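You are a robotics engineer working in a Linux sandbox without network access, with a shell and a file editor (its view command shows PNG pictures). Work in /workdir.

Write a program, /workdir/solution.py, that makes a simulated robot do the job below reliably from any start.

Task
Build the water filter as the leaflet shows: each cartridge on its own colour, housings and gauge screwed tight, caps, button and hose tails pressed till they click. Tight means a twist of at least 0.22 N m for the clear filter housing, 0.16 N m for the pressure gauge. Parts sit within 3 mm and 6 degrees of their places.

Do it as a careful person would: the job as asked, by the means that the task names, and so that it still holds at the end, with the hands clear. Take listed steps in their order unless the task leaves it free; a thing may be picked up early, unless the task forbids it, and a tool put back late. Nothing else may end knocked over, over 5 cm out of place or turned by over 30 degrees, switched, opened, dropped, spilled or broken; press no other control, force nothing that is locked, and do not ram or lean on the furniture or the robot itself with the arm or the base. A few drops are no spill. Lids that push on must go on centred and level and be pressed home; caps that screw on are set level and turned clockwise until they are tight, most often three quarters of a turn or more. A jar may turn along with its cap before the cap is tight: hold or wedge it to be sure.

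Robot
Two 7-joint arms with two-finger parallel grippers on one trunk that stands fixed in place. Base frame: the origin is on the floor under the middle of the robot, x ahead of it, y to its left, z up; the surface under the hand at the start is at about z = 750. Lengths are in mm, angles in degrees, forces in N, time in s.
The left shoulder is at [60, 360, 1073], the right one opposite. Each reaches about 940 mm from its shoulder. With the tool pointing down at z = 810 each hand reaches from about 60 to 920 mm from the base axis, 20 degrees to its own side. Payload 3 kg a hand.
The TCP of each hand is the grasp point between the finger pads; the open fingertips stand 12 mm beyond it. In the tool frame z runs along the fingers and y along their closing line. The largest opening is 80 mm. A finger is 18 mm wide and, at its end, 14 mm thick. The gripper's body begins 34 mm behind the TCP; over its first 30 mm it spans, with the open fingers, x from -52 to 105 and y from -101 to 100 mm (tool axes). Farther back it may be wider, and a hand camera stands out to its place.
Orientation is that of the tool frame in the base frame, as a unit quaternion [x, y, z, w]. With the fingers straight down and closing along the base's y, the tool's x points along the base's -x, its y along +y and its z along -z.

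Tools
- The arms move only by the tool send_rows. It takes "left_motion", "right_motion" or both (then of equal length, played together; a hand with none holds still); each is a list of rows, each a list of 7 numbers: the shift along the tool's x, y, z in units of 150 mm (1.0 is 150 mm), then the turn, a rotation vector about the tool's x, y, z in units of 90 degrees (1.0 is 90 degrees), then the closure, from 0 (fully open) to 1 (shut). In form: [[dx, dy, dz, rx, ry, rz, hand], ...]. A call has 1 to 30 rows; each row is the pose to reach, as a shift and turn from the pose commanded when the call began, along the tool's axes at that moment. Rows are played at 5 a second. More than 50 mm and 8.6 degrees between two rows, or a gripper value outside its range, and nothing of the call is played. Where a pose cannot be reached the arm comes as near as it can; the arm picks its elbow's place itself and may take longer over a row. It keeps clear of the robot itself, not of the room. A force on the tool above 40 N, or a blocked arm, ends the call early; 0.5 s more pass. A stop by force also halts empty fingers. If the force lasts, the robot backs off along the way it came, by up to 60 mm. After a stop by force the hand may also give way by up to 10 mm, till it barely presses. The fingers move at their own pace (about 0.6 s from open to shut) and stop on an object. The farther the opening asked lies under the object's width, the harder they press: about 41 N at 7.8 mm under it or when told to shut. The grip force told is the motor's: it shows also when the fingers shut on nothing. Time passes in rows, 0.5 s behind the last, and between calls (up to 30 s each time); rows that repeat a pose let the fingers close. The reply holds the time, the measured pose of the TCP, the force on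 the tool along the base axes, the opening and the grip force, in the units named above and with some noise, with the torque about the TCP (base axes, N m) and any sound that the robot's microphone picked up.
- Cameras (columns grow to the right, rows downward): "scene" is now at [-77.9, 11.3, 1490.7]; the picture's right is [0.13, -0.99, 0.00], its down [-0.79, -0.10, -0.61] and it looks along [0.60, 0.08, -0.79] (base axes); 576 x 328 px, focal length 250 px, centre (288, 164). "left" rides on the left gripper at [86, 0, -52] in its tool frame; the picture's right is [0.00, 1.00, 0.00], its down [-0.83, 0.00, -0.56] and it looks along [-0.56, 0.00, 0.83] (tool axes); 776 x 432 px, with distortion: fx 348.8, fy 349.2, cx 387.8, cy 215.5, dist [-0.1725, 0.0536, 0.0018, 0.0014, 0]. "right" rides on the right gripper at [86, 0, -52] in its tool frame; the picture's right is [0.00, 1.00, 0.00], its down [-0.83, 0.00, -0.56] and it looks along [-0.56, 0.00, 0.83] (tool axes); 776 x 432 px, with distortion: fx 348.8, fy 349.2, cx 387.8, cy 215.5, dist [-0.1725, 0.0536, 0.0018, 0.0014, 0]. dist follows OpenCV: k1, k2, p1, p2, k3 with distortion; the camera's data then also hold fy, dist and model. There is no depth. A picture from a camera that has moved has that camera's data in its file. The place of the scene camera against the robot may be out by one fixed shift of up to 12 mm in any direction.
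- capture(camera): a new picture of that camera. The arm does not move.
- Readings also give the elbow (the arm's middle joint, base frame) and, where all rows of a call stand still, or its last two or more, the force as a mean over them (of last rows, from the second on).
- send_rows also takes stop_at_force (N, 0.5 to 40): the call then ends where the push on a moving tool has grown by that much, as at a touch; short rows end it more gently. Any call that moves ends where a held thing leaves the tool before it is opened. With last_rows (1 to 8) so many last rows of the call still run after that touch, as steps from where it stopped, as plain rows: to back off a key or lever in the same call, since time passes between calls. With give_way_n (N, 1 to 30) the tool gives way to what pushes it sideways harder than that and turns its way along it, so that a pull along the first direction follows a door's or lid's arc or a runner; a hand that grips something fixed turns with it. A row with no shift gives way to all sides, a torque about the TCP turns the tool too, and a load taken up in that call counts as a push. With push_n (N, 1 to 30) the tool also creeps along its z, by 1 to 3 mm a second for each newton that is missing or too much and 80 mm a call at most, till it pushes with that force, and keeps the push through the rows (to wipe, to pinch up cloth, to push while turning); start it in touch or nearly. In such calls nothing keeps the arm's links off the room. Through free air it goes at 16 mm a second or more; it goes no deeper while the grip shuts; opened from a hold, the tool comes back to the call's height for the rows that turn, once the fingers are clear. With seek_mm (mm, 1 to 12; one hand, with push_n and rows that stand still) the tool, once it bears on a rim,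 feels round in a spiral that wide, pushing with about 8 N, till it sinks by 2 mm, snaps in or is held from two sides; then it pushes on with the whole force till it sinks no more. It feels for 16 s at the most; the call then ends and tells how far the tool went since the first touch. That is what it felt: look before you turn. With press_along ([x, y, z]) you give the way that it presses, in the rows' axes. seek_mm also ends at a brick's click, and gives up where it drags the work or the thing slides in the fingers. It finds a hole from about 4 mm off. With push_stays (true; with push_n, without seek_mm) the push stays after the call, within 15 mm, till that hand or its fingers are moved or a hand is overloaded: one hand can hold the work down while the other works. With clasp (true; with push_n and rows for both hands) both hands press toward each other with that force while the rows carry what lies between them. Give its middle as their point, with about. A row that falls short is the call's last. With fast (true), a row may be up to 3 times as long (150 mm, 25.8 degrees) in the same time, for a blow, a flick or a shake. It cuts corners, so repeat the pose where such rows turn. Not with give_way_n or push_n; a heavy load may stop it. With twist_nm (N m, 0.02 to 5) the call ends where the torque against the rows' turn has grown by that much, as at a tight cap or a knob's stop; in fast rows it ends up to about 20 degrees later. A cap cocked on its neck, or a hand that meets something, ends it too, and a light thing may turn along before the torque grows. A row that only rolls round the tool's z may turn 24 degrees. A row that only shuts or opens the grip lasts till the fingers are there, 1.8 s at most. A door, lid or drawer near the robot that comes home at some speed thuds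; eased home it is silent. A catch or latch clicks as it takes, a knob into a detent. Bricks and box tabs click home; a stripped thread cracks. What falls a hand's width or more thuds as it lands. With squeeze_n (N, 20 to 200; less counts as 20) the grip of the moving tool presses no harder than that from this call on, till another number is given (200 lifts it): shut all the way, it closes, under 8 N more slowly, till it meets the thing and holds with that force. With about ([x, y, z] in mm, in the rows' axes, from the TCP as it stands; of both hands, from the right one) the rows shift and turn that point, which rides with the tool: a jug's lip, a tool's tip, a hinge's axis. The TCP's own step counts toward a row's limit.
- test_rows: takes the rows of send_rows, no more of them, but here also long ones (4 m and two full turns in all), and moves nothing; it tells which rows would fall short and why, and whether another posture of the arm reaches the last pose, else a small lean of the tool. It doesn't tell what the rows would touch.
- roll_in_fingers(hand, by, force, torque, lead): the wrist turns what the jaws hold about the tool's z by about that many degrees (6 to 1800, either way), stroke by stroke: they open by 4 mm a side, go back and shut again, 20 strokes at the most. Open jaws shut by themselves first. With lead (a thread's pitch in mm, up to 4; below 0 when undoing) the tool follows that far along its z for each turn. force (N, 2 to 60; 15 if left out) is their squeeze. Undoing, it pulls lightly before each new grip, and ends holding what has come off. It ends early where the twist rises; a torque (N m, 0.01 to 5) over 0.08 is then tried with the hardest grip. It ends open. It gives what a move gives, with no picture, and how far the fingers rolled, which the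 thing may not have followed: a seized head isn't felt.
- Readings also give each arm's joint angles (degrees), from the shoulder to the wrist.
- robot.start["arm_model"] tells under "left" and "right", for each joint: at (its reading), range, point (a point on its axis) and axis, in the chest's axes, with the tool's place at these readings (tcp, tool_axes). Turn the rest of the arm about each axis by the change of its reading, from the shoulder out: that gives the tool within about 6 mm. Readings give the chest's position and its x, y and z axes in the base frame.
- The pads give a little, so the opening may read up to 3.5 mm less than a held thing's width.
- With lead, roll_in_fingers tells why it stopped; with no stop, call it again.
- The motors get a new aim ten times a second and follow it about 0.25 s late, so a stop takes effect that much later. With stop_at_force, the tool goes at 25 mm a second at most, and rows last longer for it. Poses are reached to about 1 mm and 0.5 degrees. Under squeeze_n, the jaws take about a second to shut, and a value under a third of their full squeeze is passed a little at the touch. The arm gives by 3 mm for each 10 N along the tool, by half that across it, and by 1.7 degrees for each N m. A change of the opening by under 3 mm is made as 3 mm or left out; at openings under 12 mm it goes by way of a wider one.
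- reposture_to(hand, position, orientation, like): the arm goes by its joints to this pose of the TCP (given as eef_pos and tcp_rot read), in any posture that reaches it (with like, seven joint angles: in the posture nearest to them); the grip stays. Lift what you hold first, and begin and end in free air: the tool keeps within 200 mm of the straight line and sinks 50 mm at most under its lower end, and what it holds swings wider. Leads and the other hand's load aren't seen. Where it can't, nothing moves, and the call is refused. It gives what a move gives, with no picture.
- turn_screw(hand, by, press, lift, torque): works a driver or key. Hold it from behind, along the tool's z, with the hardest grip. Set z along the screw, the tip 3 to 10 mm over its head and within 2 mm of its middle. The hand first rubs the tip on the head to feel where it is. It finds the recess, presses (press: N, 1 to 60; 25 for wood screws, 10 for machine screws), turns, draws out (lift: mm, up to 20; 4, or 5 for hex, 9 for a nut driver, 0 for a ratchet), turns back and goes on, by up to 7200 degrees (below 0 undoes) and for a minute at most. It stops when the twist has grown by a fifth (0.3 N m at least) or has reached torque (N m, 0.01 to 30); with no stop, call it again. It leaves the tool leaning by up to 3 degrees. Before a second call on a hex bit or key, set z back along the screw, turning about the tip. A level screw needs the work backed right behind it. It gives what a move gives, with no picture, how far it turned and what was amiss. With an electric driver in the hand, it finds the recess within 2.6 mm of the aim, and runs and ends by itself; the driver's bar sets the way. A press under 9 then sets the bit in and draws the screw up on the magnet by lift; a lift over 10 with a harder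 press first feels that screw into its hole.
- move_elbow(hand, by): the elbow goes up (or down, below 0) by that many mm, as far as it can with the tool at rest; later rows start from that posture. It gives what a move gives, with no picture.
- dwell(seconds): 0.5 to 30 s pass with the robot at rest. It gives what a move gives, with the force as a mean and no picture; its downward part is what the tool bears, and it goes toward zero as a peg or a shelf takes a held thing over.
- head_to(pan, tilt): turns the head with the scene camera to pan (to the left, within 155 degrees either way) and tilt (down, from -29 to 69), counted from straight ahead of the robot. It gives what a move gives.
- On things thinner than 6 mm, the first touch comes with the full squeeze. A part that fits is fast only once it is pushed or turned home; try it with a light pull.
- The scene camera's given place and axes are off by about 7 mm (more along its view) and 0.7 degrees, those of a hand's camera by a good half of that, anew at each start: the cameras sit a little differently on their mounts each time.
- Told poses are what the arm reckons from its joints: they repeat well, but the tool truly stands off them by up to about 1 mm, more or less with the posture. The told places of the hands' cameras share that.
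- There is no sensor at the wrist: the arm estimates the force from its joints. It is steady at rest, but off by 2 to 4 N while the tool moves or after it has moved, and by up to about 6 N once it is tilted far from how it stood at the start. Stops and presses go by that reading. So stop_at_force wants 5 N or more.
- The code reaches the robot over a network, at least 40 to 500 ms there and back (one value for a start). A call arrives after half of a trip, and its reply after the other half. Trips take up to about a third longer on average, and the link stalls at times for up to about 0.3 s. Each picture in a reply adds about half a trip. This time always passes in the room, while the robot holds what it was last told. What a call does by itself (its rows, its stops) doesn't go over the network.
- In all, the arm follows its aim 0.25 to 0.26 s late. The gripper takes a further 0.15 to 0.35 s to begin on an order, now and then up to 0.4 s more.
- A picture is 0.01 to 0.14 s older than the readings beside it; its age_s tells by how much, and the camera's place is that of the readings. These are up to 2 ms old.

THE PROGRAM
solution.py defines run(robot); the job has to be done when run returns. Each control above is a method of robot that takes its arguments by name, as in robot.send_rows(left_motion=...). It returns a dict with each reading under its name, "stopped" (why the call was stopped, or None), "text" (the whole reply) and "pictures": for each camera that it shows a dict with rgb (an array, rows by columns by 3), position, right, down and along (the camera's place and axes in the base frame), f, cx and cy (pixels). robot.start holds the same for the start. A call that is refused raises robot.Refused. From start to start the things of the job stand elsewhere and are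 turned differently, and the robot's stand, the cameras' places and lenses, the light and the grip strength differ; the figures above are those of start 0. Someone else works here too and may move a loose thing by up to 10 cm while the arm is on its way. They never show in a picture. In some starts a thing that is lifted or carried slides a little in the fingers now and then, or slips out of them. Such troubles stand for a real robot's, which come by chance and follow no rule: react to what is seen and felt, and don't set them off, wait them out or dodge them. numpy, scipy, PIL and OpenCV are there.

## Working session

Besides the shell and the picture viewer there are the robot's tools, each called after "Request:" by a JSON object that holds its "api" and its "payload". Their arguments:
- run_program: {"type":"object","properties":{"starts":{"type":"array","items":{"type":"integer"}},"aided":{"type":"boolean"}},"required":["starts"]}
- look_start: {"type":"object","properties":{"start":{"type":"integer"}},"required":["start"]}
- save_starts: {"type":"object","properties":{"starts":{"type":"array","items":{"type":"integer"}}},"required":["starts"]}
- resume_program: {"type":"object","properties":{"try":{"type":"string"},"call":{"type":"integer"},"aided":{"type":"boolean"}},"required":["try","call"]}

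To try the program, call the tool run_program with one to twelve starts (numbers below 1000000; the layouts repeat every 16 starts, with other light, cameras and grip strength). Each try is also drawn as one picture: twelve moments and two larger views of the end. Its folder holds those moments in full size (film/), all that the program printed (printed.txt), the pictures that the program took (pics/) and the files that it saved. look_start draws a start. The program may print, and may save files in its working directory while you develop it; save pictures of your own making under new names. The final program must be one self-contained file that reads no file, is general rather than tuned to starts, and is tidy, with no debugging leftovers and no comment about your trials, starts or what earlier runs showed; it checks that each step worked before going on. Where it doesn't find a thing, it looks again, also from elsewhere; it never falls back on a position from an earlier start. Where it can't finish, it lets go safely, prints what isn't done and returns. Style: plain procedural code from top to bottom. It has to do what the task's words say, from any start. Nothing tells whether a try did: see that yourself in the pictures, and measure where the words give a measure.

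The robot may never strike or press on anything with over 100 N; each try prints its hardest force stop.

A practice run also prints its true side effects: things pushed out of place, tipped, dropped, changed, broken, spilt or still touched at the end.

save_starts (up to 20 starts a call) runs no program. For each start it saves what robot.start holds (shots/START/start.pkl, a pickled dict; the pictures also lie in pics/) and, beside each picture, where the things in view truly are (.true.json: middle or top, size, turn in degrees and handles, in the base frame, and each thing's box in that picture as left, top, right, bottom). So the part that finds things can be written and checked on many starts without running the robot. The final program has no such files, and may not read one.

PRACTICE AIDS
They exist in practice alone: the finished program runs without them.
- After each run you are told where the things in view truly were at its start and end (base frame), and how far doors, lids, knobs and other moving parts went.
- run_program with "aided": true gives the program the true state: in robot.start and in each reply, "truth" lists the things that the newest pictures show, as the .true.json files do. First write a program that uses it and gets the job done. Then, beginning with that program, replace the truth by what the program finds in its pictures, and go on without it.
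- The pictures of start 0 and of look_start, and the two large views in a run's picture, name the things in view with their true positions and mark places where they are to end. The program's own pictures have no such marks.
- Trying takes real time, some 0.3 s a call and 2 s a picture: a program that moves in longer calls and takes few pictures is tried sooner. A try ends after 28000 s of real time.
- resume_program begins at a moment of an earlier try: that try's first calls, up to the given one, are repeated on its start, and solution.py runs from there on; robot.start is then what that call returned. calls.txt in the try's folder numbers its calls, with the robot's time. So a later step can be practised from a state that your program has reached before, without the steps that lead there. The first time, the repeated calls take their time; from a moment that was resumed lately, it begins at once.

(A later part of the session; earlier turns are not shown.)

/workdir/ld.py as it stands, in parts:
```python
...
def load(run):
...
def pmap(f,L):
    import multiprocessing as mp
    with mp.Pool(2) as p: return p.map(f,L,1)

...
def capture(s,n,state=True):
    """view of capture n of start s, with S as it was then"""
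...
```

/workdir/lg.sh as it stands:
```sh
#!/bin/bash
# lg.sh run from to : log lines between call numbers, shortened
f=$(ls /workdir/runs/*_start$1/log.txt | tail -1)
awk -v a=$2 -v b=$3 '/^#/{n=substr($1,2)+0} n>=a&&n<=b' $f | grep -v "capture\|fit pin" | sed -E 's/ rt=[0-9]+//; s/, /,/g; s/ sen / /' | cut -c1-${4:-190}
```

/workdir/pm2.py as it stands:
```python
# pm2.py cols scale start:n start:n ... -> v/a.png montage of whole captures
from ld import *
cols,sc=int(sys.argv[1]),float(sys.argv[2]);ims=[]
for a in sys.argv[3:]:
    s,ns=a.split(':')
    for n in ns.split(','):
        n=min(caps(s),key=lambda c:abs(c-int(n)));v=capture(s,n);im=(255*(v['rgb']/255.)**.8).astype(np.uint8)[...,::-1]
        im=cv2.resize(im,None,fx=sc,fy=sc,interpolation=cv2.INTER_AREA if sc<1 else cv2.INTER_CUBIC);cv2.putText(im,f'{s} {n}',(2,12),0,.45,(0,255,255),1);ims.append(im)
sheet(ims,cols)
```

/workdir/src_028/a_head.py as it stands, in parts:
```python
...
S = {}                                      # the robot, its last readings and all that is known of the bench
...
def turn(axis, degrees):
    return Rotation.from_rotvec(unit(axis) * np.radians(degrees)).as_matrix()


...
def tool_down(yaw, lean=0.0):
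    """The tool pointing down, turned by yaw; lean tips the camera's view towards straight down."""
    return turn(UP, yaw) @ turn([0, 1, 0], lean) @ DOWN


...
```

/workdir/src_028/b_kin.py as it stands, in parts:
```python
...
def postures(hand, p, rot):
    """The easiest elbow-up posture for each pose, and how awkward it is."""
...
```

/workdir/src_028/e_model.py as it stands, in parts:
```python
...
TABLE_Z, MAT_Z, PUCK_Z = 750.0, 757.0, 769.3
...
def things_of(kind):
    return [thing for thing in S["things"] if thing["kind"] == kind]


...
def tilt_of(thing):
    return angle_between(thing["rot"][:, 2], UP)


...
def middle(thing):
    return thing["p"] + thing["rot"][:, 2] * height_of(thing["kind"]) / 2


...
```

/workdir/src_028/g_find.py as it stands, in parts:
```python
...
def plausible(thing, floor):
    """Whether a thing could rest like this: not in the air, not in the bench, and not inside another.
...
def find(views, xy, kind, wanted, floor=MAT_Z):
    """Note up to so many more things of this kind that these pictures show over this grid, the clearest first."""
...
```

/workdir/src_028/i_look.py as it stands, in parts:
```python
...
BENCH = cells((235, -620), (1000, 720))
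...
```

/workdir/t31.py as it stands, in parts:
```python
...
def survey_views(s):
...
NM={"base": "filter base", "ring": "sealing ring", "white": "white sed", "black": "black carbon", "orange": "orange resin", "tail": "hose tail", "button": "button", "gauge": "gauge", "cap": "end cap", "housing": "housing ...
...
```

```bash
cd /workdir; cat src/d_cam.py | sed -n 1,75p; cat src/f_fit.py; cat t31.py t33.py
```

```text
# ---------------------------------------------------------------- cameras

def make_view(picture, hand=None):
    """A picture with its camera. For a hand camera the tool's pose at the moment of the picture is kept."""
    view = dict(hand=hand, rgb=picture["rgb"], smooth=cv2.GaussianBlur(picture["rgb"].astype(np.float32), (0, 0), 0.7),
                told=np.array(picture["position"], float),
                told_axes=Rotation.from_matrix(np.array([picture[k] for k in ("right", "down", "along")]).T).as_matrix(),
                focal=np.array([picture["f"], picture.get("fy", picture["f"])]),
                centre=np.array([picture["cx"], picture["cy"]]) - 0.5,
                dist=np.array(picture.get("dist", np.zeros(5)), float))
    if hand:
        place, axes = S["mount"][hand]
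        view["tool_axes"] = view["told_axes"] @ axes.T
        view["tcp"] = view["told"] - view["tool_axes"] @ place
        view["gap"] = float(reading(hand, "opening"))
    return correct(view, S["fix"].get(hand, np.zeros(6)))


def correct(view, fix):
    """Shift (mm) and turn (degrees) the camera from its told place, in its own axes."""
    view["eye"] = view["told"] + view["told_axes"] @ fix[:3]
    view["axes"] = view["told_axes"] @ from_rotvec(fix[3:])
    return view


def project(view, points):
    """Pixels of points (..., 3); what is behind the camera or far aside gets a place outside the picture."""
    c = (points - view["eye"]) @ view["axes"]
    z = np.maximum(c[..., 2], 1e-3)
    x, y = np.clip(c[..., 0] / z, -3, 3), np.clip(c[..., 1] / z, -3, 3)
    k1, k2, p1, p2, _ = view["dist"]
    r2 = x * x + y * y
    bend = 1 + k1 * r2 + k2 * r2 * r2
    return np.stack([x * bend + 2 * p1 * x * y + p2 * (r2 + 2 * x * x),
                     y * bend + p1 * (r2 + 2 * y * y) + 2 * p2 * x * y], -1) * view["focal"] + view["centre"]


def in_picture(view, px, border=4):
    return ((px > border) & (px < np.array(view["rgb"].shape[1::-1]) - 1 - border)).all(-1)


def camera_rays(view, pixels):
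    k = np.array([[view["focal"][0], 0, view["centre"][0]], [0, view["focal"][1], view["centre"][1]], [0, 0, 1]])
    flat = cv2.undistortPointsIter(np.array(pixels, float).reshape(-1, 1, 2), k, view["dist"], None, None,
                                   (cv2.TERM_CRITERIA_COUNT, 25, 0))[:, 0]
    return unit(np.hstack([flat, np.ones((len(flat), 1))]))


def meet(eye_a, ray_a, eye_b, ray_b):
    """For pairs of rays: their miss as an angle, and the point where they come closest."""
    normal, span = np.cross(ray_a, ray_b), eye_b - eye_a
    size = np.maximum((normal * normal).sum(-1), 1e-9)
    far_a, far_b = (np.cross(span, ray_b) * normal).sum(-1) / size, (np.cross(span, ray_a) * normal).sum(-1) / size
    miss = (span * normal).sum(-1) / np.sqrt(size) / np.maximum(np.hypot(far_a, far_b), 50)
    return miss, (eye_a + ray_a * far_a[:, None] + eye_b + ray_b * far_b[:, None]) / 2


def matched_rays(views):
    """Features seen in two pictures: the numbers of the pictures and the rays in the cameras' axes."""
    sift, found = cv2.SIFT_create(1500, contrastThreshold=0.012, enable_precise_upscale=True), []
    for view in views:
        keys, looks = sift.detectAndCompute(cv2.cvtColor(view["rgb"], cv2.COLOR_RGB2GRAY), None)
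        keep = [i for i, key in enumerate(keys) if key.size < 14]
        found.append((camera_rays(view, [keys[i].pt for i in keep]), looks[keep]))
    pairs = []
    for i, a in enumerate(views):
        for j, b in enumerate(views[:i]):
            if np.linalg.norm(a["eye"] - b["eye"]) < 40:
                continue
            best = cv2.BFMatcher().knnMatch(found[i][1], found[j][1], k=2)
            good = np.array([(m.queryIdx, m.trainIdx) for m, n in best if m.distance < 0.75 * n.distance], int).reshape(-1, 2)
            ray_a, ray_b = found[i][0][good[:, 0]], found[j][0][good[:, 1]]
            miss, points = meet(a["eye"], ray_a @ a["axes"].T, b["eye"], ray_b @ b["axes"].T)
            keep = (np.abs(miss) < 0.035) & (points[:, 2] > 700) & (points[:, 2] < np.minimum(a["eye"], b["eye"])[2] - 90)


# ---------------------------------------------------------------- fitting shapes to pictures

# Bounds of log(red / green), log(green / blue) and log(brightness), with the mat as the measure of the light.
TINTS = {
    "blue": (-1.3, -0.2, -1.1, -0.28, -1.5, 1.2), "green": (-1.5, -0.25, 0.2, 1.5, -1.5, 1.2),
    "red": (0.7, 2.0, -0.2, 0.45, -1.5, 1.2), "orange": (0.38, 0.9, 0.45, 1.8, -1.2, 1.2),
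    "yellow": (0.0, 0.37, 0.58, 2.6, -1.0, 1.2), "brass": (0.0, 0.47, 0.58, 2.4, -1.3, 1.2),
    "white": (-0.06, 0.18, -0.12, 0.22, -0.05, 1.5), "black": (-0.1, 0.25, -0.2, 0.25, -3.0, -0.55),
    "steel": (-0.15, 0.2, -0.15, 0.3, -0.7, 1.2), "mat": (-0.22, 0.0, -0.2, 0.08, -0.9, 0.45),
    "clear": (-0.32, -0.15, -0.22, 0.0, -0.6, 0.5), "olive": (-0.14, 0.03, 0.03, 0.2, -0.5, 0.5),
    "pale": (-0.13, 0.18, -0.13, 0.22, 0.05, 1.5), "wood": (0.1, 0.6, 0.15, 0.7, -1.0, 1.0), "hole": (-2, 2, -2, 3, -3.0, -0.6),
}
SOFTNESS = np.array([0.1, 0.12, 0.3])


def tints_at(view, px):
    rgb = sample(view["smooth"], px) * S["gain"].get(view["hand"], 1.0) + 6
    return np.log(np.stack([rgb[..., 0] / rgb[..., 1], rgb[..., 1] / rgb[..., 2], rgb.mean(-1) / 96], -1))


def likeness(tints, bounds):
    bounds = np.asarray(bounds)
    return np.clip((np.minimum(tints - bounds[..., ::2], bounds[..., 1::2] - tints) / SOFTNESS).min(-1) + 0.5, 0, 1)


def balance(views, spot):
    """Set each camera's gains so that the mat round this spot gets its usual colour."""
    points = spot + np.stack(np.meshgrid(np.arange(-120, 60, 6), np.arange(-300, 330, 6), 0), -1).reshape(-1, 3)
    for hand in {view["hand"] for view in views}:
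        rgb = np.concatenate([sample(view["smooth"], project(view, points))[in_picture(view, project(view, points))]
                              for view in views if view["hand"] == hand]) + 1
        grey = np.abs(np.log(rgb[:, 0] / rgb[:, 2]) + 0.2) < 0.35
        S["gain"][hand] = np.array([80, 90, 100]) / np.median(rgb[grey] if grey.any() else rgb, 0)


def screens(view, things, clear_too=False):
    """The solids that may hide something from this camera: the things and its own fingers."""
    tubes, boxes = solids(things, clear_too)
    return tubes, boxes + [("finger", view["tcp"], view["tool_axes"], np.subtract(low, 1.0), np.add(high, 1.0))
                           for low, high in finger_boxes(view["gap"])]


def edge_points(eye, tubes, boxes):
    """Points on the rims and sides of solids, with the edge's direction and the solid's number."""
    points, along, owner = [], [], []
    for n, (_, foot, axis, inner, outer, length) in enumerate(tubes):
        toward, side, _ = frame(axis, eye - foot + 1e-3).T
        for radius in (inner, outer)[inner == 0:]:
            angle = np.linspace(0, 2 * np.pi, int(10 + radius), endpoint=False)[:, None] + 0.1
            for z in (0, length)[length < 1:]:
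                points.append(foot + axis * z + radius * (toward * np.cos(angle) + side * np.sin(angle)))
                along.append(side * np.cos(angle) - toward * np.sin(angle))
        steps, lean = np.arange(2, length - 1, 2.5 + length / 25)[:, None], min(outer / abs((eye - foot) @ toward), 1)
        for sign in (-1, 1):
            points.append(foot + axis * steps + outer * (toward * lean + side * sign * np.sqrt(1 - lean ** 2)))
            along.append(axis + 0 * steps)
        owner += [n] * (sum(map(len, points)) - len(owner))
    for n, (_, p, rot, low, high) in enumerate(boxes):
        k = int(high[0] == HALF_X)
        steps = np.arange(low[k] + 4, high[k], 9.0)[:, None]
        for across in (low[1 - k], high[1 - k]):
            for z in (low[2], high[2]):
                points.append(p + rot[:, k] * steps + rot[:, 1 - k] * across + rot[:, 2] * z)
                along.append(rot[:, k] + 0 * steps)
        owner += [n - len(boxes)] * (sum(map(len, points)) - len(owner))
    return np.concatenate(points), np.concatenate(along), np.array(owner)


def outline(view, thing, hiding):
    """The thing's edges that this camera sees: points, outward normals, colours, and which of them are mere shading.
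    Once mounted, the button counts as a mark on the base."""
    blurred = thing["kind"] == "gauge" and np.linalg.norm(thing["p"] - view["eye"]) > 260
    marks = [part for part in riders(thing) if part["kind"] == "button"]
    tubes, boxes = solids([dict(thing, kind="far gauge") if blurred else thing] + marks)
    points, along, owner = edge_points(view["eye"], tubes, boxes)
    keep = in_picture(view, project(view, points), 6)
    points, along, owner = points[keep], along[keep], owner[keep]
    tubes, boxes = tubes + hiding[0], hiding[1] + boxes
    owner = owner % (len(tubes) + len(boxes))
    colours = np.array([solid[0] for solid in tubes + boxes] + ["none"])
    far, normal = np.linalg.norm(points - view["eye"], axis=1), unit(np.cross(along, points - view["eye"]))
    aside = normal * (far / view["focal"][0])[:, None]
    met, depth = cast(view["eye"], np.concatenate([points + k * aside for k in (-0.4, 0.4, -2.5, 2.5)]), tubes, boxes)
    met, depth = met.reshape(4, -1), depth.reshape(4, -1)
    flip = met[0] != owner
    met, normal = np.where(flip, met[[1, 0, 3, 2]], met), np.where(flip[:, None], -normal, normal)
    seen, hidden = colours[met], far - np.where(flip, depth[[1, 0]], depth[:2])
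    crease = (met == owner).all(0) & (hidden < 1.5).all(0) & (thing["kind"] not in ("base", "ring"))
    keep = (met[0] == owner) & (seen[0] != seen[1]) & (hidden[1] < 3) & (seen[2] == seen[0]) & (seen[3] != "finger") | crease
    return points[keep], normal[keep], seen[0][keep], (crease | (seen[0] == "steel"))[keep]


def measure(view, points, normal, colours, shading, reach):
    """For each edge point: how far out (mm) the picture has the edge, px per mm there, and how well it shows (0 to 1)."""
    px = project(view, points)
    out = project(view, points + normal) - px
    scale, steps = np.linalg.norm(out, axis=1), np.arange(-reach - 2, reach + 2.1, 0.5)
    line_px = px[:, None] + (out / scale[:, None])[:, None] * steps[:, None]
    like = likeness(tints_at(view, line_px), np.array([TINTS[c] for c in colours])[:, None])
    rgb = sample(view["smooth"], line_px)
    slope = np.linalg.norm(rgb[:, 5:-3] - rgb[:, 3:-5], axis=-1)
    contrast = np.linalg.norm(rgb[:, 6:-2] - rgb[:, 2:-6], axis=-1) / (np.linalg.norm(rgb[:, 4:-4], axis=-1) + 20)
    beyond = np.where(shading[:, None], np.where(colours[:, None] == "steel", 0.7, like[:, 8:]), 1.15 - like[:, 8:])
    worth = np.minimum(contrast, 0.25) * 4 * (0.15 + like[:, :-8]) * beyond / 1.32
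    steps, rows = steps[4:-4], np.arange(len(px))
    best = (worth * np.exp(-0.5 * (steps / reach) ** 2) * (slope + 1) ** 0.3).argmax(1)
    best = np.where(np.abs(steps - steps[best, None]) < 1.1, slope, 0).argmax(1)
    return peak_centre(slope, steps, best) / scale, scale, worth[rows, best]


def others(thing, view):
    """The solids in front of which or behind which the thing may lie in this view."""
    span = lambda one: np.degrees((height_of(one["kind"]) / 2 + (125 if one["kind"] == "base" else 30))
                                  / np.linalg.norm(middle(one) - view["eye"]))
    near = [other for other in S["things"] if other is not thing and other["on"] != thing["kind"]
            and span(other) + span(thing) > angle_between(middle(other) - view["eye"], middle(thing) - view["eye"])]
    return screens(view, near + [part for part in riders(thing) if part["kind"] != "button"], thing["kind"] == "base")


def displace(thing, pivot, shift, rot):
    thing["p"], thing["rot"] = pivot + shift + rot @ (thing["p"] - pivot), rot @ thing["rot"]


def fit(thing, views, spread, axes=np.eye(3), reaches=(8, 5, 3, 2, 2)):
    """Move the thing so that its edges lie on the pictures' edges. The spread (mm and degrees, in these axes) tells
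    how far it may be from where it is thought to be. Notes the share of its outline that was found, and the evidence."""
    hiding, whole = [others(thing, view) for view in views], np.zeros(6)
    both = np.kron(np.eye(2), axes)
    prior = both @ np.diag(np.array(spread, float) ** -2) @ both.T
    thing.update(score=0.0, evidence=0.0)
    for reach in reaches:
        pivot, rows = middle(thing), [np.zeros((0, 9))]
        for view, screen in zip(views, hiding):
            points, normal, colours, shading = outline(view, thing, screen)
            if len(points):
                out, scale, worth = measure(view, points, normal, colours, shading, reach)
                jac = np.hstack([normal, np.radians(np.cross(points - pivot, normal))])
                rows.append(np.column_stack([jac * scale[:, None], out * scale, worth, shading]))
        rows, step = np.concatenate(rows), np.zeros(6)
        jac, miss, worth, clear = rows[:, :6], rows[:, 6], rows[:, 7], rows[:, 8] == 0
        if clear.sum() < 6:
            return thing
        for width in (1.0, 0.6, 0.4, 0.3):
            weight = worth / (1 + ((miss - jac @ step) / (width * reach)) ** 2) ** 2
            step = np.linalg.solve(jac.T @ (jac * weight[:, None]) + prior, jac.T @ (weight * miss) - prior @ whole)
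        displace(thing, pivot, step[:3], from_rotvec(step[3:]))
        whole += step
    found = worth * np.exp(-0.5 * (miss - jac @ step) ** 2)
    thing.update(score=float(found[clear].sum() / (clear.sum() + 4)), evidence=float((found - np.where(clear, 0.3, 0.12)).sum()))
    return thing
# t31.py start.. : redo the first survey offline
from ld import *
def survey_views(s):
    log=open(rundir(s)+'/log.txt').read().split('STOCK')[0]
    ns=[int(l[1:].split()[0]) for l in log.split('\n') if 'capture' in l]
    capture(s,[n for n in caps(s) if n>ns[-1]][0]); keep=dict(S)
    V=[capture(s,n,False) for n in ns]
    T={}
    for v in V:
        for t in v['truth']: T[(t['name'],tuple(np.round(np.array(t['centre'])/8)))]=t
    return V,list(T.values())
NM={"base": "filter base", "ring": "sealing ring", "white": "white sed", "black": "black carbon", "orange": "orange resin", "tail": "hose tail", "button": "button", "gauge": "gauge", "cap": "end cap", "housing": "housing"}
if __name__=='__main__':
    s=sys.argv[1];V,T=survey_views(s)
    S['things']=[t for t in S['things'] if t['kind']!='housing']
    find(V,BENCH,'housing',3)
    for t in S['tried']: print(middle(t).round(),round(tilt_of(t)),round(t['score'],2),round(t['evidence']),[v['n'] for v in best_views(t,V)])
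    print([(t['centre'],t['yaw'],t.get('tilt')) for t in T if 'housing' in t['name']])
    t=max([t for t in S['tried'] if np.linalg.norm(middle(t)[:2]-[322,340])<60],key=lambda t:t['evidence'])
    sheet([crop(v,[t]) for v in best_views(t,V)],2)
# redo first survey offline for runs, compare with truth
from t31 import *
def one(s):
    V,T=survey_views(s); t0=time.process_time()
    S['things']=[];S['lost']=set();S['step']=None
    take_stock(V,BENCH)
    out=[]
    for t in S['things']:
        if t['kind']=='pin': continue
        c=[u for u in T if NM[t['kind']] in u['name']]
        m=t['p']+t['rot'][:,2]*{"base":33,"gauge":14.5}.get(t['kind'],height_of(t['kind'])/2)
        u=min(c,key=lambda u:np.linalg.norm(m-u['centre'])) if c else None
        e=np.linalg.norm(m-u['centre']) if u else -1
        if e>3 or e<0 or t['score']<0.4 or (t['kind']!='base' and min(abs(tilt_of(t)-(u.get('tilt') or 0)),abs(180-tilt_of(t)-(u.get('tilt') or 0)))>6): out.append(f"{t['kind']} e{e:.0f} s{t['score']:.2f} t{tilt_of(t):.0f}/{u and u.get('tilt')}")
    print(s,'missing',missing(),out,f'cpu {time.process_time()-t0:.0f}',flush=True)
if __name__=='__main__': pmap(one,sys.argv[1:])
```

```bash
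cd /workdir; python3 pm2.py 2 1.0 255:12,14,25,29
```

```text
(no output)
```

View /workdir/v/a.png

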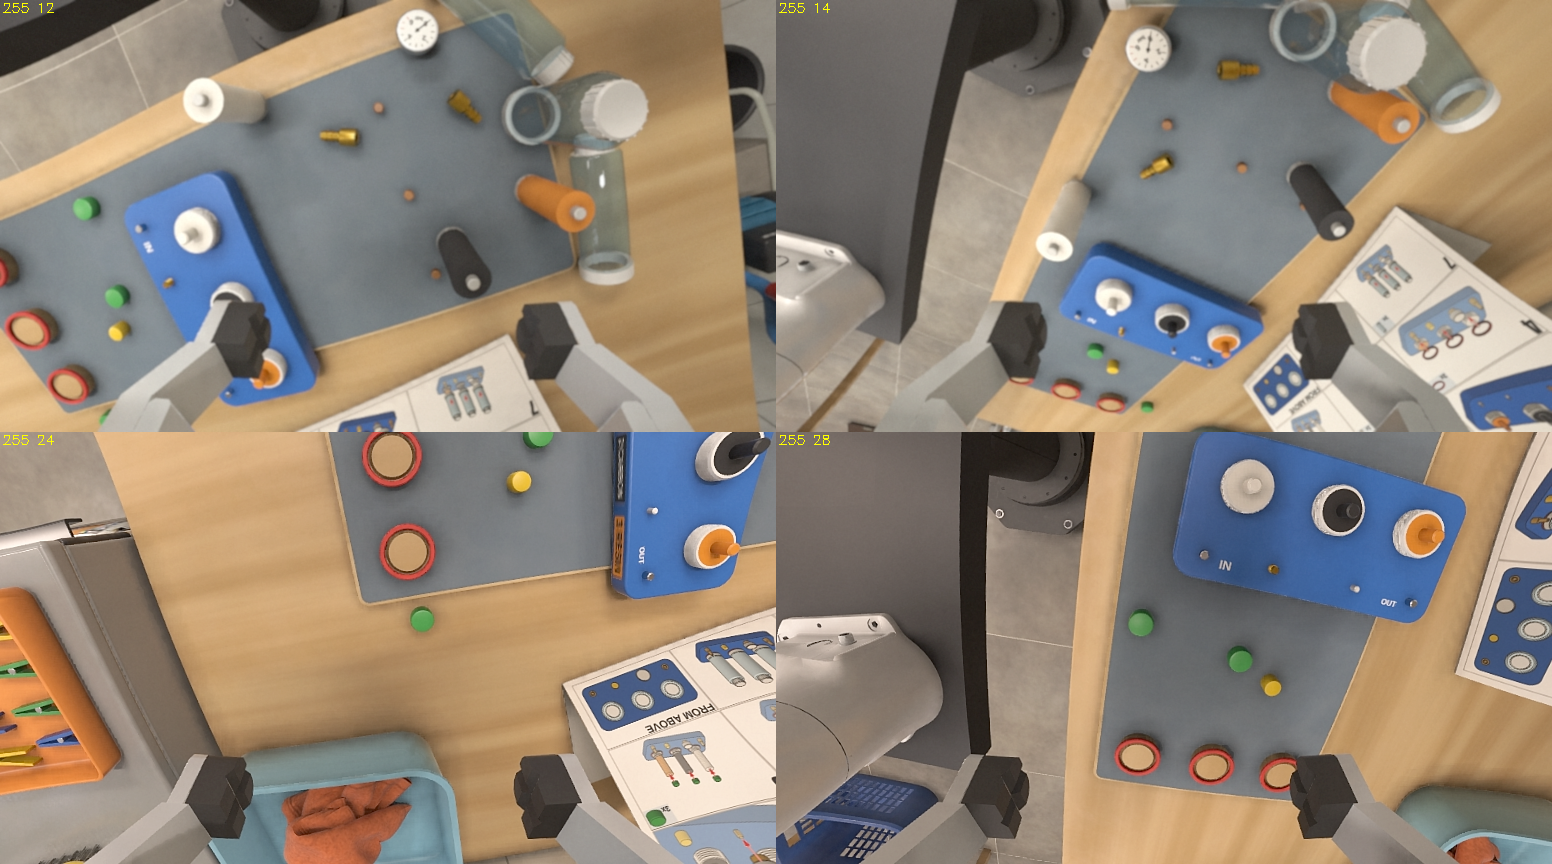

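```bash
cd /workdir; cat > t63.py <<'E'
# tail/button candidates at the true spots, over recorded surveys
from t31 import *
def one(run):
    try: V,T=survey_views(run)
    except Exception as e: return run,[]
    V=V[:16]
    S['things']=[t for t in S['things'] if t['kind'] not in('tail','button','gauge','pin')];S['lost']=set();S['step']=None
    keep=list(S['things']);C={}
    for k in('tail','button'):
        S['things']=list(keep);find(V,BENCH,k,2 if k=='tail' else 1);C[k]=[t for t in S['tried']]
    S['things']=list(keep)
    out=[]
    spots=[(k,np.array(t['centre']),t.get('tilt')) for t in T for k in('tail','button','gauge') if NM[k] in t['name']]
    for k,c,tl in spots:
        row=[k,tl]
        for kk in C:
            near=[t for t in C[kk] if np.linalg.norm(middle(t)[:2]-c[:2])<22 and plausible(t,MAT_Z)]
            b=max(near,key=lambda t:t['evidence'],default=None)
            row.append((round(b['score'],2),round(b['evidence']),round(tilt_of(b))) if b else None)
        out.append(row)
    row=['else',0]
    for kk in C:
        far=[t for t in C[kk] if all(np.linalg.norm(middle(t)[:2]-c[:2])>22 for _,c,_ in spots) and plausible(t,MAT_Z)]
        b=max(far,key=lambda t:t['evidence'],default=None)
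        row.append((round(b['score'],2),round(b['evidence']),round(tilt_of(b))) if b else None)
    return run,out+[row]
if __name__=='__main__':
    R=pmap(one,[os.path.basename(d) for d in sorted(glob.glob('runs/02[14678]_start*'))]);pickle.dump(R,open('v/t63.pkl','wb'))
E
time timeout 570 python3 t63.py; python3 - <<'E'
import pickle
R=pickle.load(open('/workdir/v/t63.pkl','rb'))
for kind in('button','tail','gauge','else'):
    rows=[(r[-3:],*o[1:]) for r,O in R for o in O if o[0]==kind]
    f=lambda x:x or (0,-99,0)
    if kind=='button': rows.sort(key=lambda r:f(r[3])[1]-f(r[2])[1])
    elif kind=='tail': rows.sort(key=lambda r:f(r[2])[1]-f(r[3])[1])
    else: rows.sort(key=lambda r:-max(f(r[2])[1],f(r[3])[1]))
    print('true',kind,len(rows),'(start, tilt, tail fit, button fit)')
    for r in rows[:14 if kind in('button','tail') else 5]: print('  ',*r)
E
```

```text
true button 60 (start, tilt, tail fit, button fit)
   220 90 (0.35, 12, 5) (0.5, 26, 96)
   188 90 (0.39, 18, 9) (0.53, 33, 90)
   252 90 (0.37, 15, 4) (0.57, 32, 91)
   204 90 (0.39, 20, 9) (0.6, 41, 91)
   236 90 (0.33, 9, 5) (0.55, 31, 91)
   215 90 (0.36, 13, 17) (0.55, 36, 97)
   231 90 (0.33, 8, 8) (0.51, 31, 98)
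   199 90 (0.39, 19, 12) (0.63, 47, 87)
   244 0 (0.34, 21, 2) (0.58, 51, 4)
   217 0 (0.36, 13, 6) (0.59, 45, 3)
   196 0 (0.36, 23, 1) (0.62, 58, 4)
   201 0 (0.39, 17, 8) (0.7, 52, 4)
   180 0 (0.3, 12, 3) (0.55, 48, 4)
   185 0 (0.39, 19, 7) (0.65, 55, 2)
true tail 120 (start, tilt, tail fit, button fit)
   185 100 (0.53, 30, 109) (0.5, 21, 10)
   217 100 (0.53, 30, 113) (0.45, 17, 7)
   244 100 (0.53, 46, 97) (0.51, 33, 4)
   201 100 (0.56, 33, 109) (0.43, 17, 105)
   196 100 (0.54, 49, 99) (0.49, 29, 4)
   212 100 (0.55, 49, 101) (0.49, 29, 7)
   215 101 (0.56, 42, 96) (0.48, 22, 18)
   226 100 (0.61, 46, 97) (0.54, 26, 23)
   204 100 (0.57, 54, 99) (0.52, 32, 5)
   231 101 (0.58, 40, 97) (0.45, 17, 20)
   233 100 (0.66, 46, 109) (0.51, 22, 15)
   228 100 (0.58, 56, 101) (0.48, 31, 3)
   233 100 (0.55, 51, 94) (0.43, 26, 31)
   249 100 (0.63, 47, 108) (0.55, 22, 101)
true gauge 60 (start, tilt, tail fit, button fit)
   192 57 (0.14, -23, 7) (0.22, -11, 96)
   176 57 (0.14, -25, 20) (0.21, -13, 95)
   224 57 (0.13, -27, 10) (0.19, -14, 105)
   240 57 (0.13, -25, 23) (0.19, -14, 97)
   177 0 None None
true else 60 (start, tilt, tail fit, button fit)
   176 0 (0.32, 3, 98) (0.28, 0, 2)
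   186 0 (0.26, -1, 90) (0.24, 3, 23)
   198 0 None (0.36, 3, 87)
   215 0 (0.26, -1, 90) (0.37, 3, 2)
   234 0 (0.28, 0, 9) (0.25, 3, 20)
real	9m27.277s
user	18m17.860s
sys	0m3.509s
```

```bash
cd /workdir; grep -n "^PLAN\|^TROUBLE" runs/028_start246/log.txt | tail -20 | head -8 | cut -c1-130; n=$(grep "^TROUBLE" runs/028_start246/log.txt | head -1 | sed -E 's/.*#([0-9]+).*/\1/'); ./lg.sh 246 $((n-9)) $((n+45)) 170 | grep -v "fit base" | cut -c1-200 | head -60; grep "^STOCK" runs/028_start246/log.txt | tail -2
```

```text
479:PLAN #335 t=742.2 cap>white: left end cap [552.0, -8.0, 764.0] tilt 0 cost 0 mount
505:PLAN #350 t=773.5 cap>black: right end cap [572.0, -85.0, 764.0] tilt 0 cost 1 mount
534:PLAN #367 t=810.1 cap>orange: right end cap [716.0, -118.0, 764.0] tilt 0 cost 1 mount
560:PLAN #382 t=840.6 housing>white: left end housing [641.0, 265.0, 833.0] tilt 0 cost 4 mount
643:PLAN #444 t=971.4 housing>black: right side housing [537.0, 134.0, 785.0] tilt 89 cost 14 mount
752:PLAN #529 t=1155.9 housing>orange: left side housing [854.0, 371.0, 777.0] tilt 90 cost 14 mount
762:TROUBLE #536 the housing has slipped
775:TROUBLE #545 no hand can get at the housing
#527 t=1154.2 squee=200 L1 [700.5 59.9 942.3] F[1.2 0.3 0.8] T0.1 o48.9 q3=15 q7=-31 
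stroke housing went 0.51 total 1121.54 level 36.1 36.1 snug True twist 0.66 0.64
#528 t=1155.9  L5 [699.8 60.0 1002.6] F[2.2 0.0 0.2] T0.15 o48.9 q3=16 q7=-32 
  fit housing  0.39/10 moved [-0.3,0.2,-1.4] 0.5d 10 7 -13 ERR[-0.4 0.0 -1.9] tilt 0/0
seated housing [-0.3,0.2,-1.4] 0.46
PLAN #529 t=1155.9 housing>orange: left side housing [854.0,371.0,777.0] tilt 90 cost 14 mount
#530 t=1163.2  L19 [853.0 367.6 836.6] F[1.6 1.3 2.0] T0.09 o67.8 q3=19 q7=-134 
  fit housing  0.25/-8 moved [-0.2,-0.0,1.4] 1.2d ERR[0.9 0.9 0.2] tilt 91/90
#532 t=1167.3 stop_=7 L16 [852.3 367.8 776.9] F[-0.6 -0.4 2.3] T0.19 o67.8 q3=18 q7=-134 
#533 t=1169.0 squee=200 L1 [852.2 367.8 776.7] F[0.1 0.0 1.6] T0.12 o53.3 q3=18 q7=-134 
  fit housing left 0.18/-12 moved [-0.6,0.2,-1.1] 0.4d ERR[0.3 -0.0 -0.5] tilt 90/90
#535 t=1171.0 stop_=7 L5 [852.1 368.1 797.0] F[0.8 1.4 0.4] T0.05 o53.3 q3=18 q7=-133 
#536 t=1174.2  L30 [836.4 347.3 896.8] F[1.8 1.5 2.0] T0.1 o0.0 q3=23 q7=-134 STOP row 7 (left hand): the held thing left the tool; cp is now the measured one
TROUBLE #536 the housing has slipped
#537 t=1176.8 stop_=7 L10 [838.9 352.2 946.0] F[0.4 0.8 2.2] T0.06 o0.0 q3=23 q7=-135 
#538 t=1183.9  L30 [845.2 320.4 996.2] F[1.5 0.1 1.1] T0.19 o79.8 q3=0 q7=47 
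#539 t=1186.7  L11 [846.7 310.6 1006.7] F[2.1 0.4 2.2] T-0.05 o79.8 q3=-6 q7=98 
#541 t=1193.7  L30 [865.2 335.8 1006.7] F[1.6 -0.6 3.3] T0.09 o79.8 q3=17 q7=-79 
#542 t=1197.7  L17 [874.7 348.6 1005.5] F[0.5 1.9 1.9] T0.02 o79.8 q3=29 q7=-168 
#544 t=1201.8  L16 [845.6 384.4 1005.6] F[1.4 -1.9 2.4] T0.17 o79.8 q3=11 q7=-96 
STOCK base[680 60 789]t0s0.64; housing[921 398 778]t89s0.57 MISSING {}
TROUBLE #545 no hand can get at the housing
#546 t=1209.9 stop_=7 L10 [842.0 371.1 1054.0] F[1.9 1.3 2.1] T0.12 o79.8 q3=11 q7=-97 
#547 t=1214.8  L19 [882.7 375.0 1006.2] F[0.1 0.5 1.7] T0.22 o79.8 q3=31 q7=-188 
#549 t=1218.1  L12 [877.9 404.3 1005.9] F[1.4 1.2 2.7] T0.12 o79.8 q3=18 q7=-142 
#551 t=1221.5  L12 [854.6 421.6 1006.0] F[0.6 -0.4 2.8] T0.12 o79.8 q3=8 q7=-99 
  fit housing  0.51/66 moved [-0.2,0.2,-0.0] 0.5d ERR[0.9 0.3 0.1] tilt 90/90
STOCK base[680 60 789]t0s0.64; housing[921 398 777]t90s0.51 MISSING {}
TROUBLE #552 no hand can get at the housing
#553 t=1226.6 stop_=7 L11 [850.5 408.1 1053.6] F[1.6 1.7 0.6] T0.18 o79.8 q3=8 q7=-100 
#554 t=1231.2  L17 [893.0 422.5 1005.9] F[0.6 0.9 3.4] T0.1 o79.8 q3=24 q7=-177 
#556 t=1234.5  L12 [880.8 448.9 1006.1] F[-0.4 -0.1 1.2] T-0.03 o79.8 q3=12 q7=-132 
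  fit housing  0.64/89 moved [0.3,0.0,0.9] 0.6d ERR[1.3 0.2 0.3] tilt 90/90
STOCK base[680 60 789]t0s0.64; housing[921 398 777]t90s0.64 MISSING {}
TROUBLE #557 no hand can get at the housing
#558 t=1239.2 stop_=7 L11 [871.5 439.1 1054.5] F[1.1 2.3 1.1] T-0.04 o79.8 q3=13 q7=-132 
STOCK base[680 60 789]t0s0.64; housing[921 398 777]t90s0.64 MISSING {}
TROUBLE #558 no hand can get at the housing
#559 t=1243.1 stop_=7 L11 [861.4 429.8 1102.7] F[-0.3 -0.4 1.0] T0.21 o79.8 q3=13 q7=-132 
STOCK base[680 60 789]t0s0.64; housing[921 398 777]t90s0.64 MISSING {}
TROUBLE #559 no hand can get at the housing
#560 t=1248.9  L19 [899.3 430.7 1006.3] F[2.4 0.6 1.8] T0.17 o79.8 q3=20 q7=-179 
#562 t=1252.2  L12 [887.8 457.3 1005.8] F[0.4 -0.7 2.3] T0.15 o79.8 q3=9 q7=-134 
  fit housing  0.58/69 moved [-0.1,-0.0,-0.7] 0.4d ERR[1.0 0.3 0.1] tilt 90/90
STOCK base[680 60 789]t0s0.64; housing[921 398 777]t90s0.58 MISSING {}
TROUBLE #563 no hand can get at the housing
#564 t=1256.2 stop_=7 L10 [878.3 447.4 1053.5] F[2.8 2.2 2.2] T0.15 o79.8 q3=9 q7=-134 
STOCK base[680 60 789]t0s0.64; housing[921 398 777]t90s0.58 MISSING {}
TROUBLE #564 no hand can get at the housing
#565 t=1259.7 stop_=7 L10 [868.3 438.1 1101.1] F[-1.1 -0.7 1.9] T-0.02 o79.8 q3=10 q7=-135 
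STOCK base[680 60 789]t0s0.64; housing[921 398 777]t90s0.58 MISSING {}
TROUBLE #565 no hand can get at the housing
#566 t=1266.1  L20 [904.1 448.3 1006.0] F[0.9 0.5 2.3] T0.11 o79.8 q3=13 q7=-166 
STOCK base[680 60 789]t0s0.64; housing[921 398 777]t90s0.58 MISSING {}
TROUBLE #567 no hand can get at the housing
#568 t=1269.8 stop_=7 L10 [891.5 445.3 1054.1] F[0.6 1.4 3.0] T0.08 o79.8 q3=13 q7=-166 
STOCK base[680 60 789]t0s0.64; housing[921 398 777]t90s0.58 MISSING {}
TROUBLE #568 no hand can get at the housing
#569 t=1273.5 stop_=7 L11 [878.0 441.6 1102.0] F[-0.7 1.4 -0.1] T-0.09 o79.8 q3=14 q7=-166 
STOCK base[680 60 789]t0s0.64; housing[921 398 777]t90s0.58 MISSING {}
STOCK base[680 60 789]t0s0.64; housing[921 398 777]t90s0.58 MISSING {}
STOCK base[680 60 789]t0s0.64; housing[921 398 777]t90s0.58 MISSING {}
```

View /workdir/runs/028_start246/film.png

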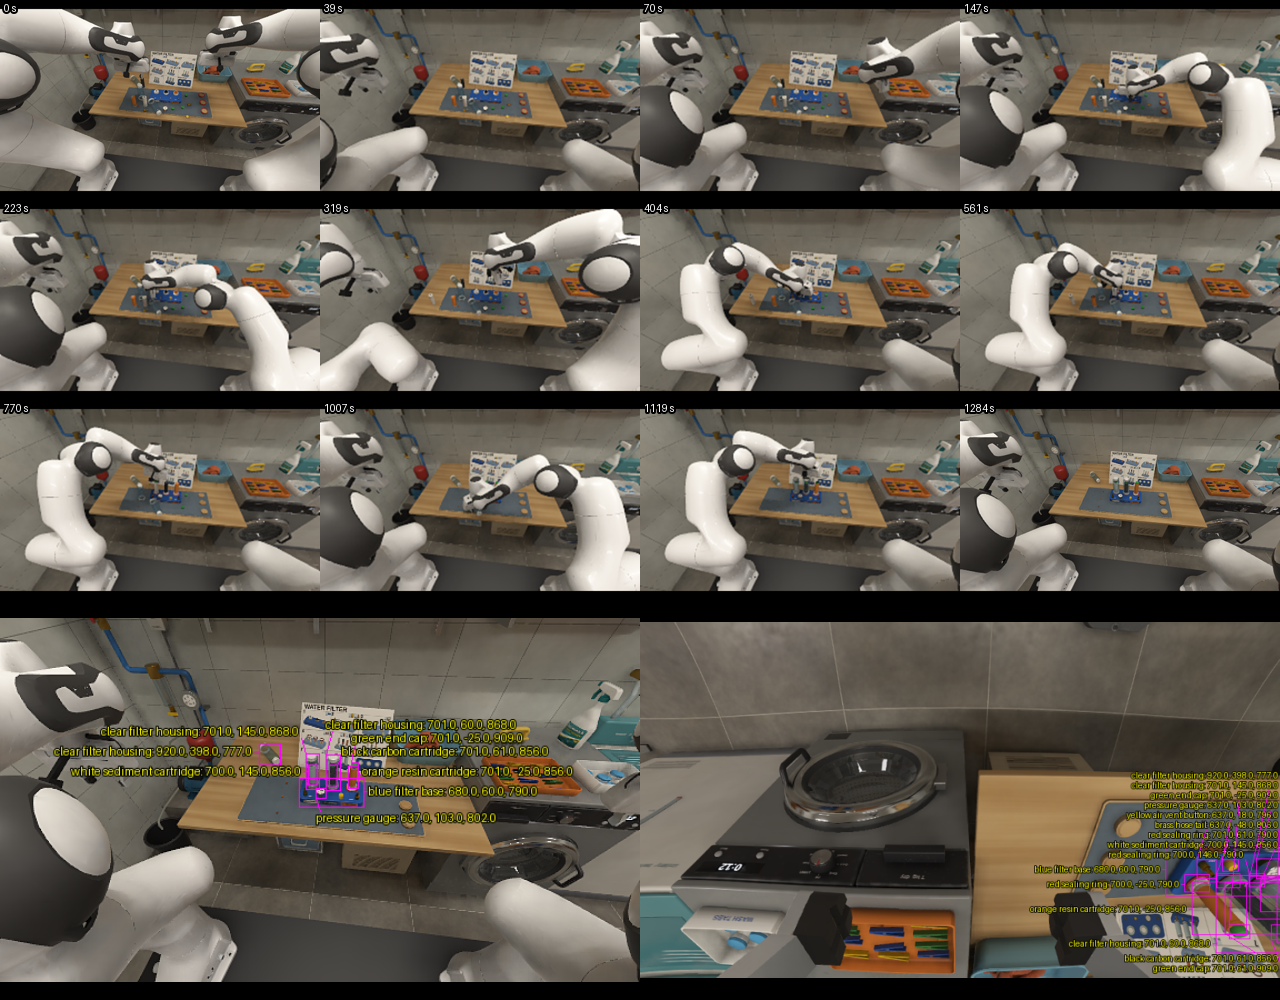

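```bash
cd /workdir; cat > t64.py <<'E'
from ld import *
v=capture(246,556);S['shelf']=900
for lean in(0,10,15,20,30,45):
    out=[]
    for yaw in(0,90,180,270):
        r=np.arange(760,940,5.);p=np.c_[60+r,360+0*r,777+0*r];rot=turn([0,1,0],-lean)@tool_down(yaw)
        c=postures('left',p,np.tile(rot,(len(r),1,1)))[1];c2=postures('left',p-60*rot[:,2],np.tile(rot,(len(r),1,1)))[1]
        ok=np.isfinite(c+c2);out.append((r[ok].max() if ok.any() else 0,round(float(c[ok][-1])) if ok.any() else 0))
    print(lean,out)
print(S['arms']['left']['range'])
h=[t for t in things_of('housing') if not t['on']][0];print(h['p'],h['rot'][:,2])
E
python3 t64.py; grep -h "q4\|joint angles" runs/028_start246/calls.txt | head -3; python3 - <<'E'
import pickle
for n in (531,534,544,562):
    d=pickle.load(open(f'/workdir/runs/028_start246/cap/{n}.pkl','rb'));print(d['r']['left_eef_pos'],d['r']['left_joint angles'])
E
```

```text
[853.0, 367.6, 836.6] [-9.6, 67.1, 18.8, 48.5, -19.1, 66.9, -133.5]
[852.2, 367.8, 776.7] [-8.8, 73.8, 18.1, 44.8, -19.2, 63.6, -133.6]Traceback (most recent call last):
  File "/workdir/t64.py", line 2, in <module>
    v=capture(246,556);S['shelf']=900
  File "/workdir/ld.py", line 57, in capture
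    d=pickle.load(open(f'{rundir(s)}/cap/{n}.pkl','rb'))
                  ~~~~^^^^^^^^^^^^^^^^^^^^^^^^^^^^^^^^^
FileNotFoundError: [Errno 2] No such file or directory: '/workdir/runs/028_start246/cap/556.pkl'
Traceback (most recent call last):
  File "<stdin>", line 3, in <module>
FileNotFoundError: [Errno 2] No such file or directory: '/workdir/runs/028_start246/cap/544.pkl'
```

```bash
cd /workdir; sed -i 's/capture(246,556)/capture(246,555)/' t64.py; python3 t64.py
```

```text
0 [(np.float64(795.0), 7), (np.float64(795.0), 7), (np.float64(795.0), 7), (np.float64(795.0), 6)]
10 [(np.float64(830.0), 10), (np.float64(830.0), 10), (np.float64(830.0), 10), (np.float64(830.0), 10)]
15 [(np.float64(845.0), 12), (np.float64(845.0), 12), (np.float64(845.0), 12), (np.float64(845.0), 12)]
20 [(np.float64(855.0), 8), (np.float64(855.0), 9), (np.float64(855.0), 8), (np.float64(855.0), 8)]
30 [(np.float64(875.0), 9), (np.float64(875.0), 9), (np.float64(875.0), 9), (np.float64(875.0), 9)]
45 [(np.float64(890.0), 11), (np.float64(890.0), 11), (np.float64(890.0), 11), (np.float64(890.0), 11)]
[[-164.  164.]
 [ -99.   99.]
 [-164.  164.]
 [   6.  174.]
 [-164.  164.]
 [ -33.  179.]
 [-209.  119.]]
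[978.8  447.29 776.84] [-0.76 -0.65  0.  ]
```

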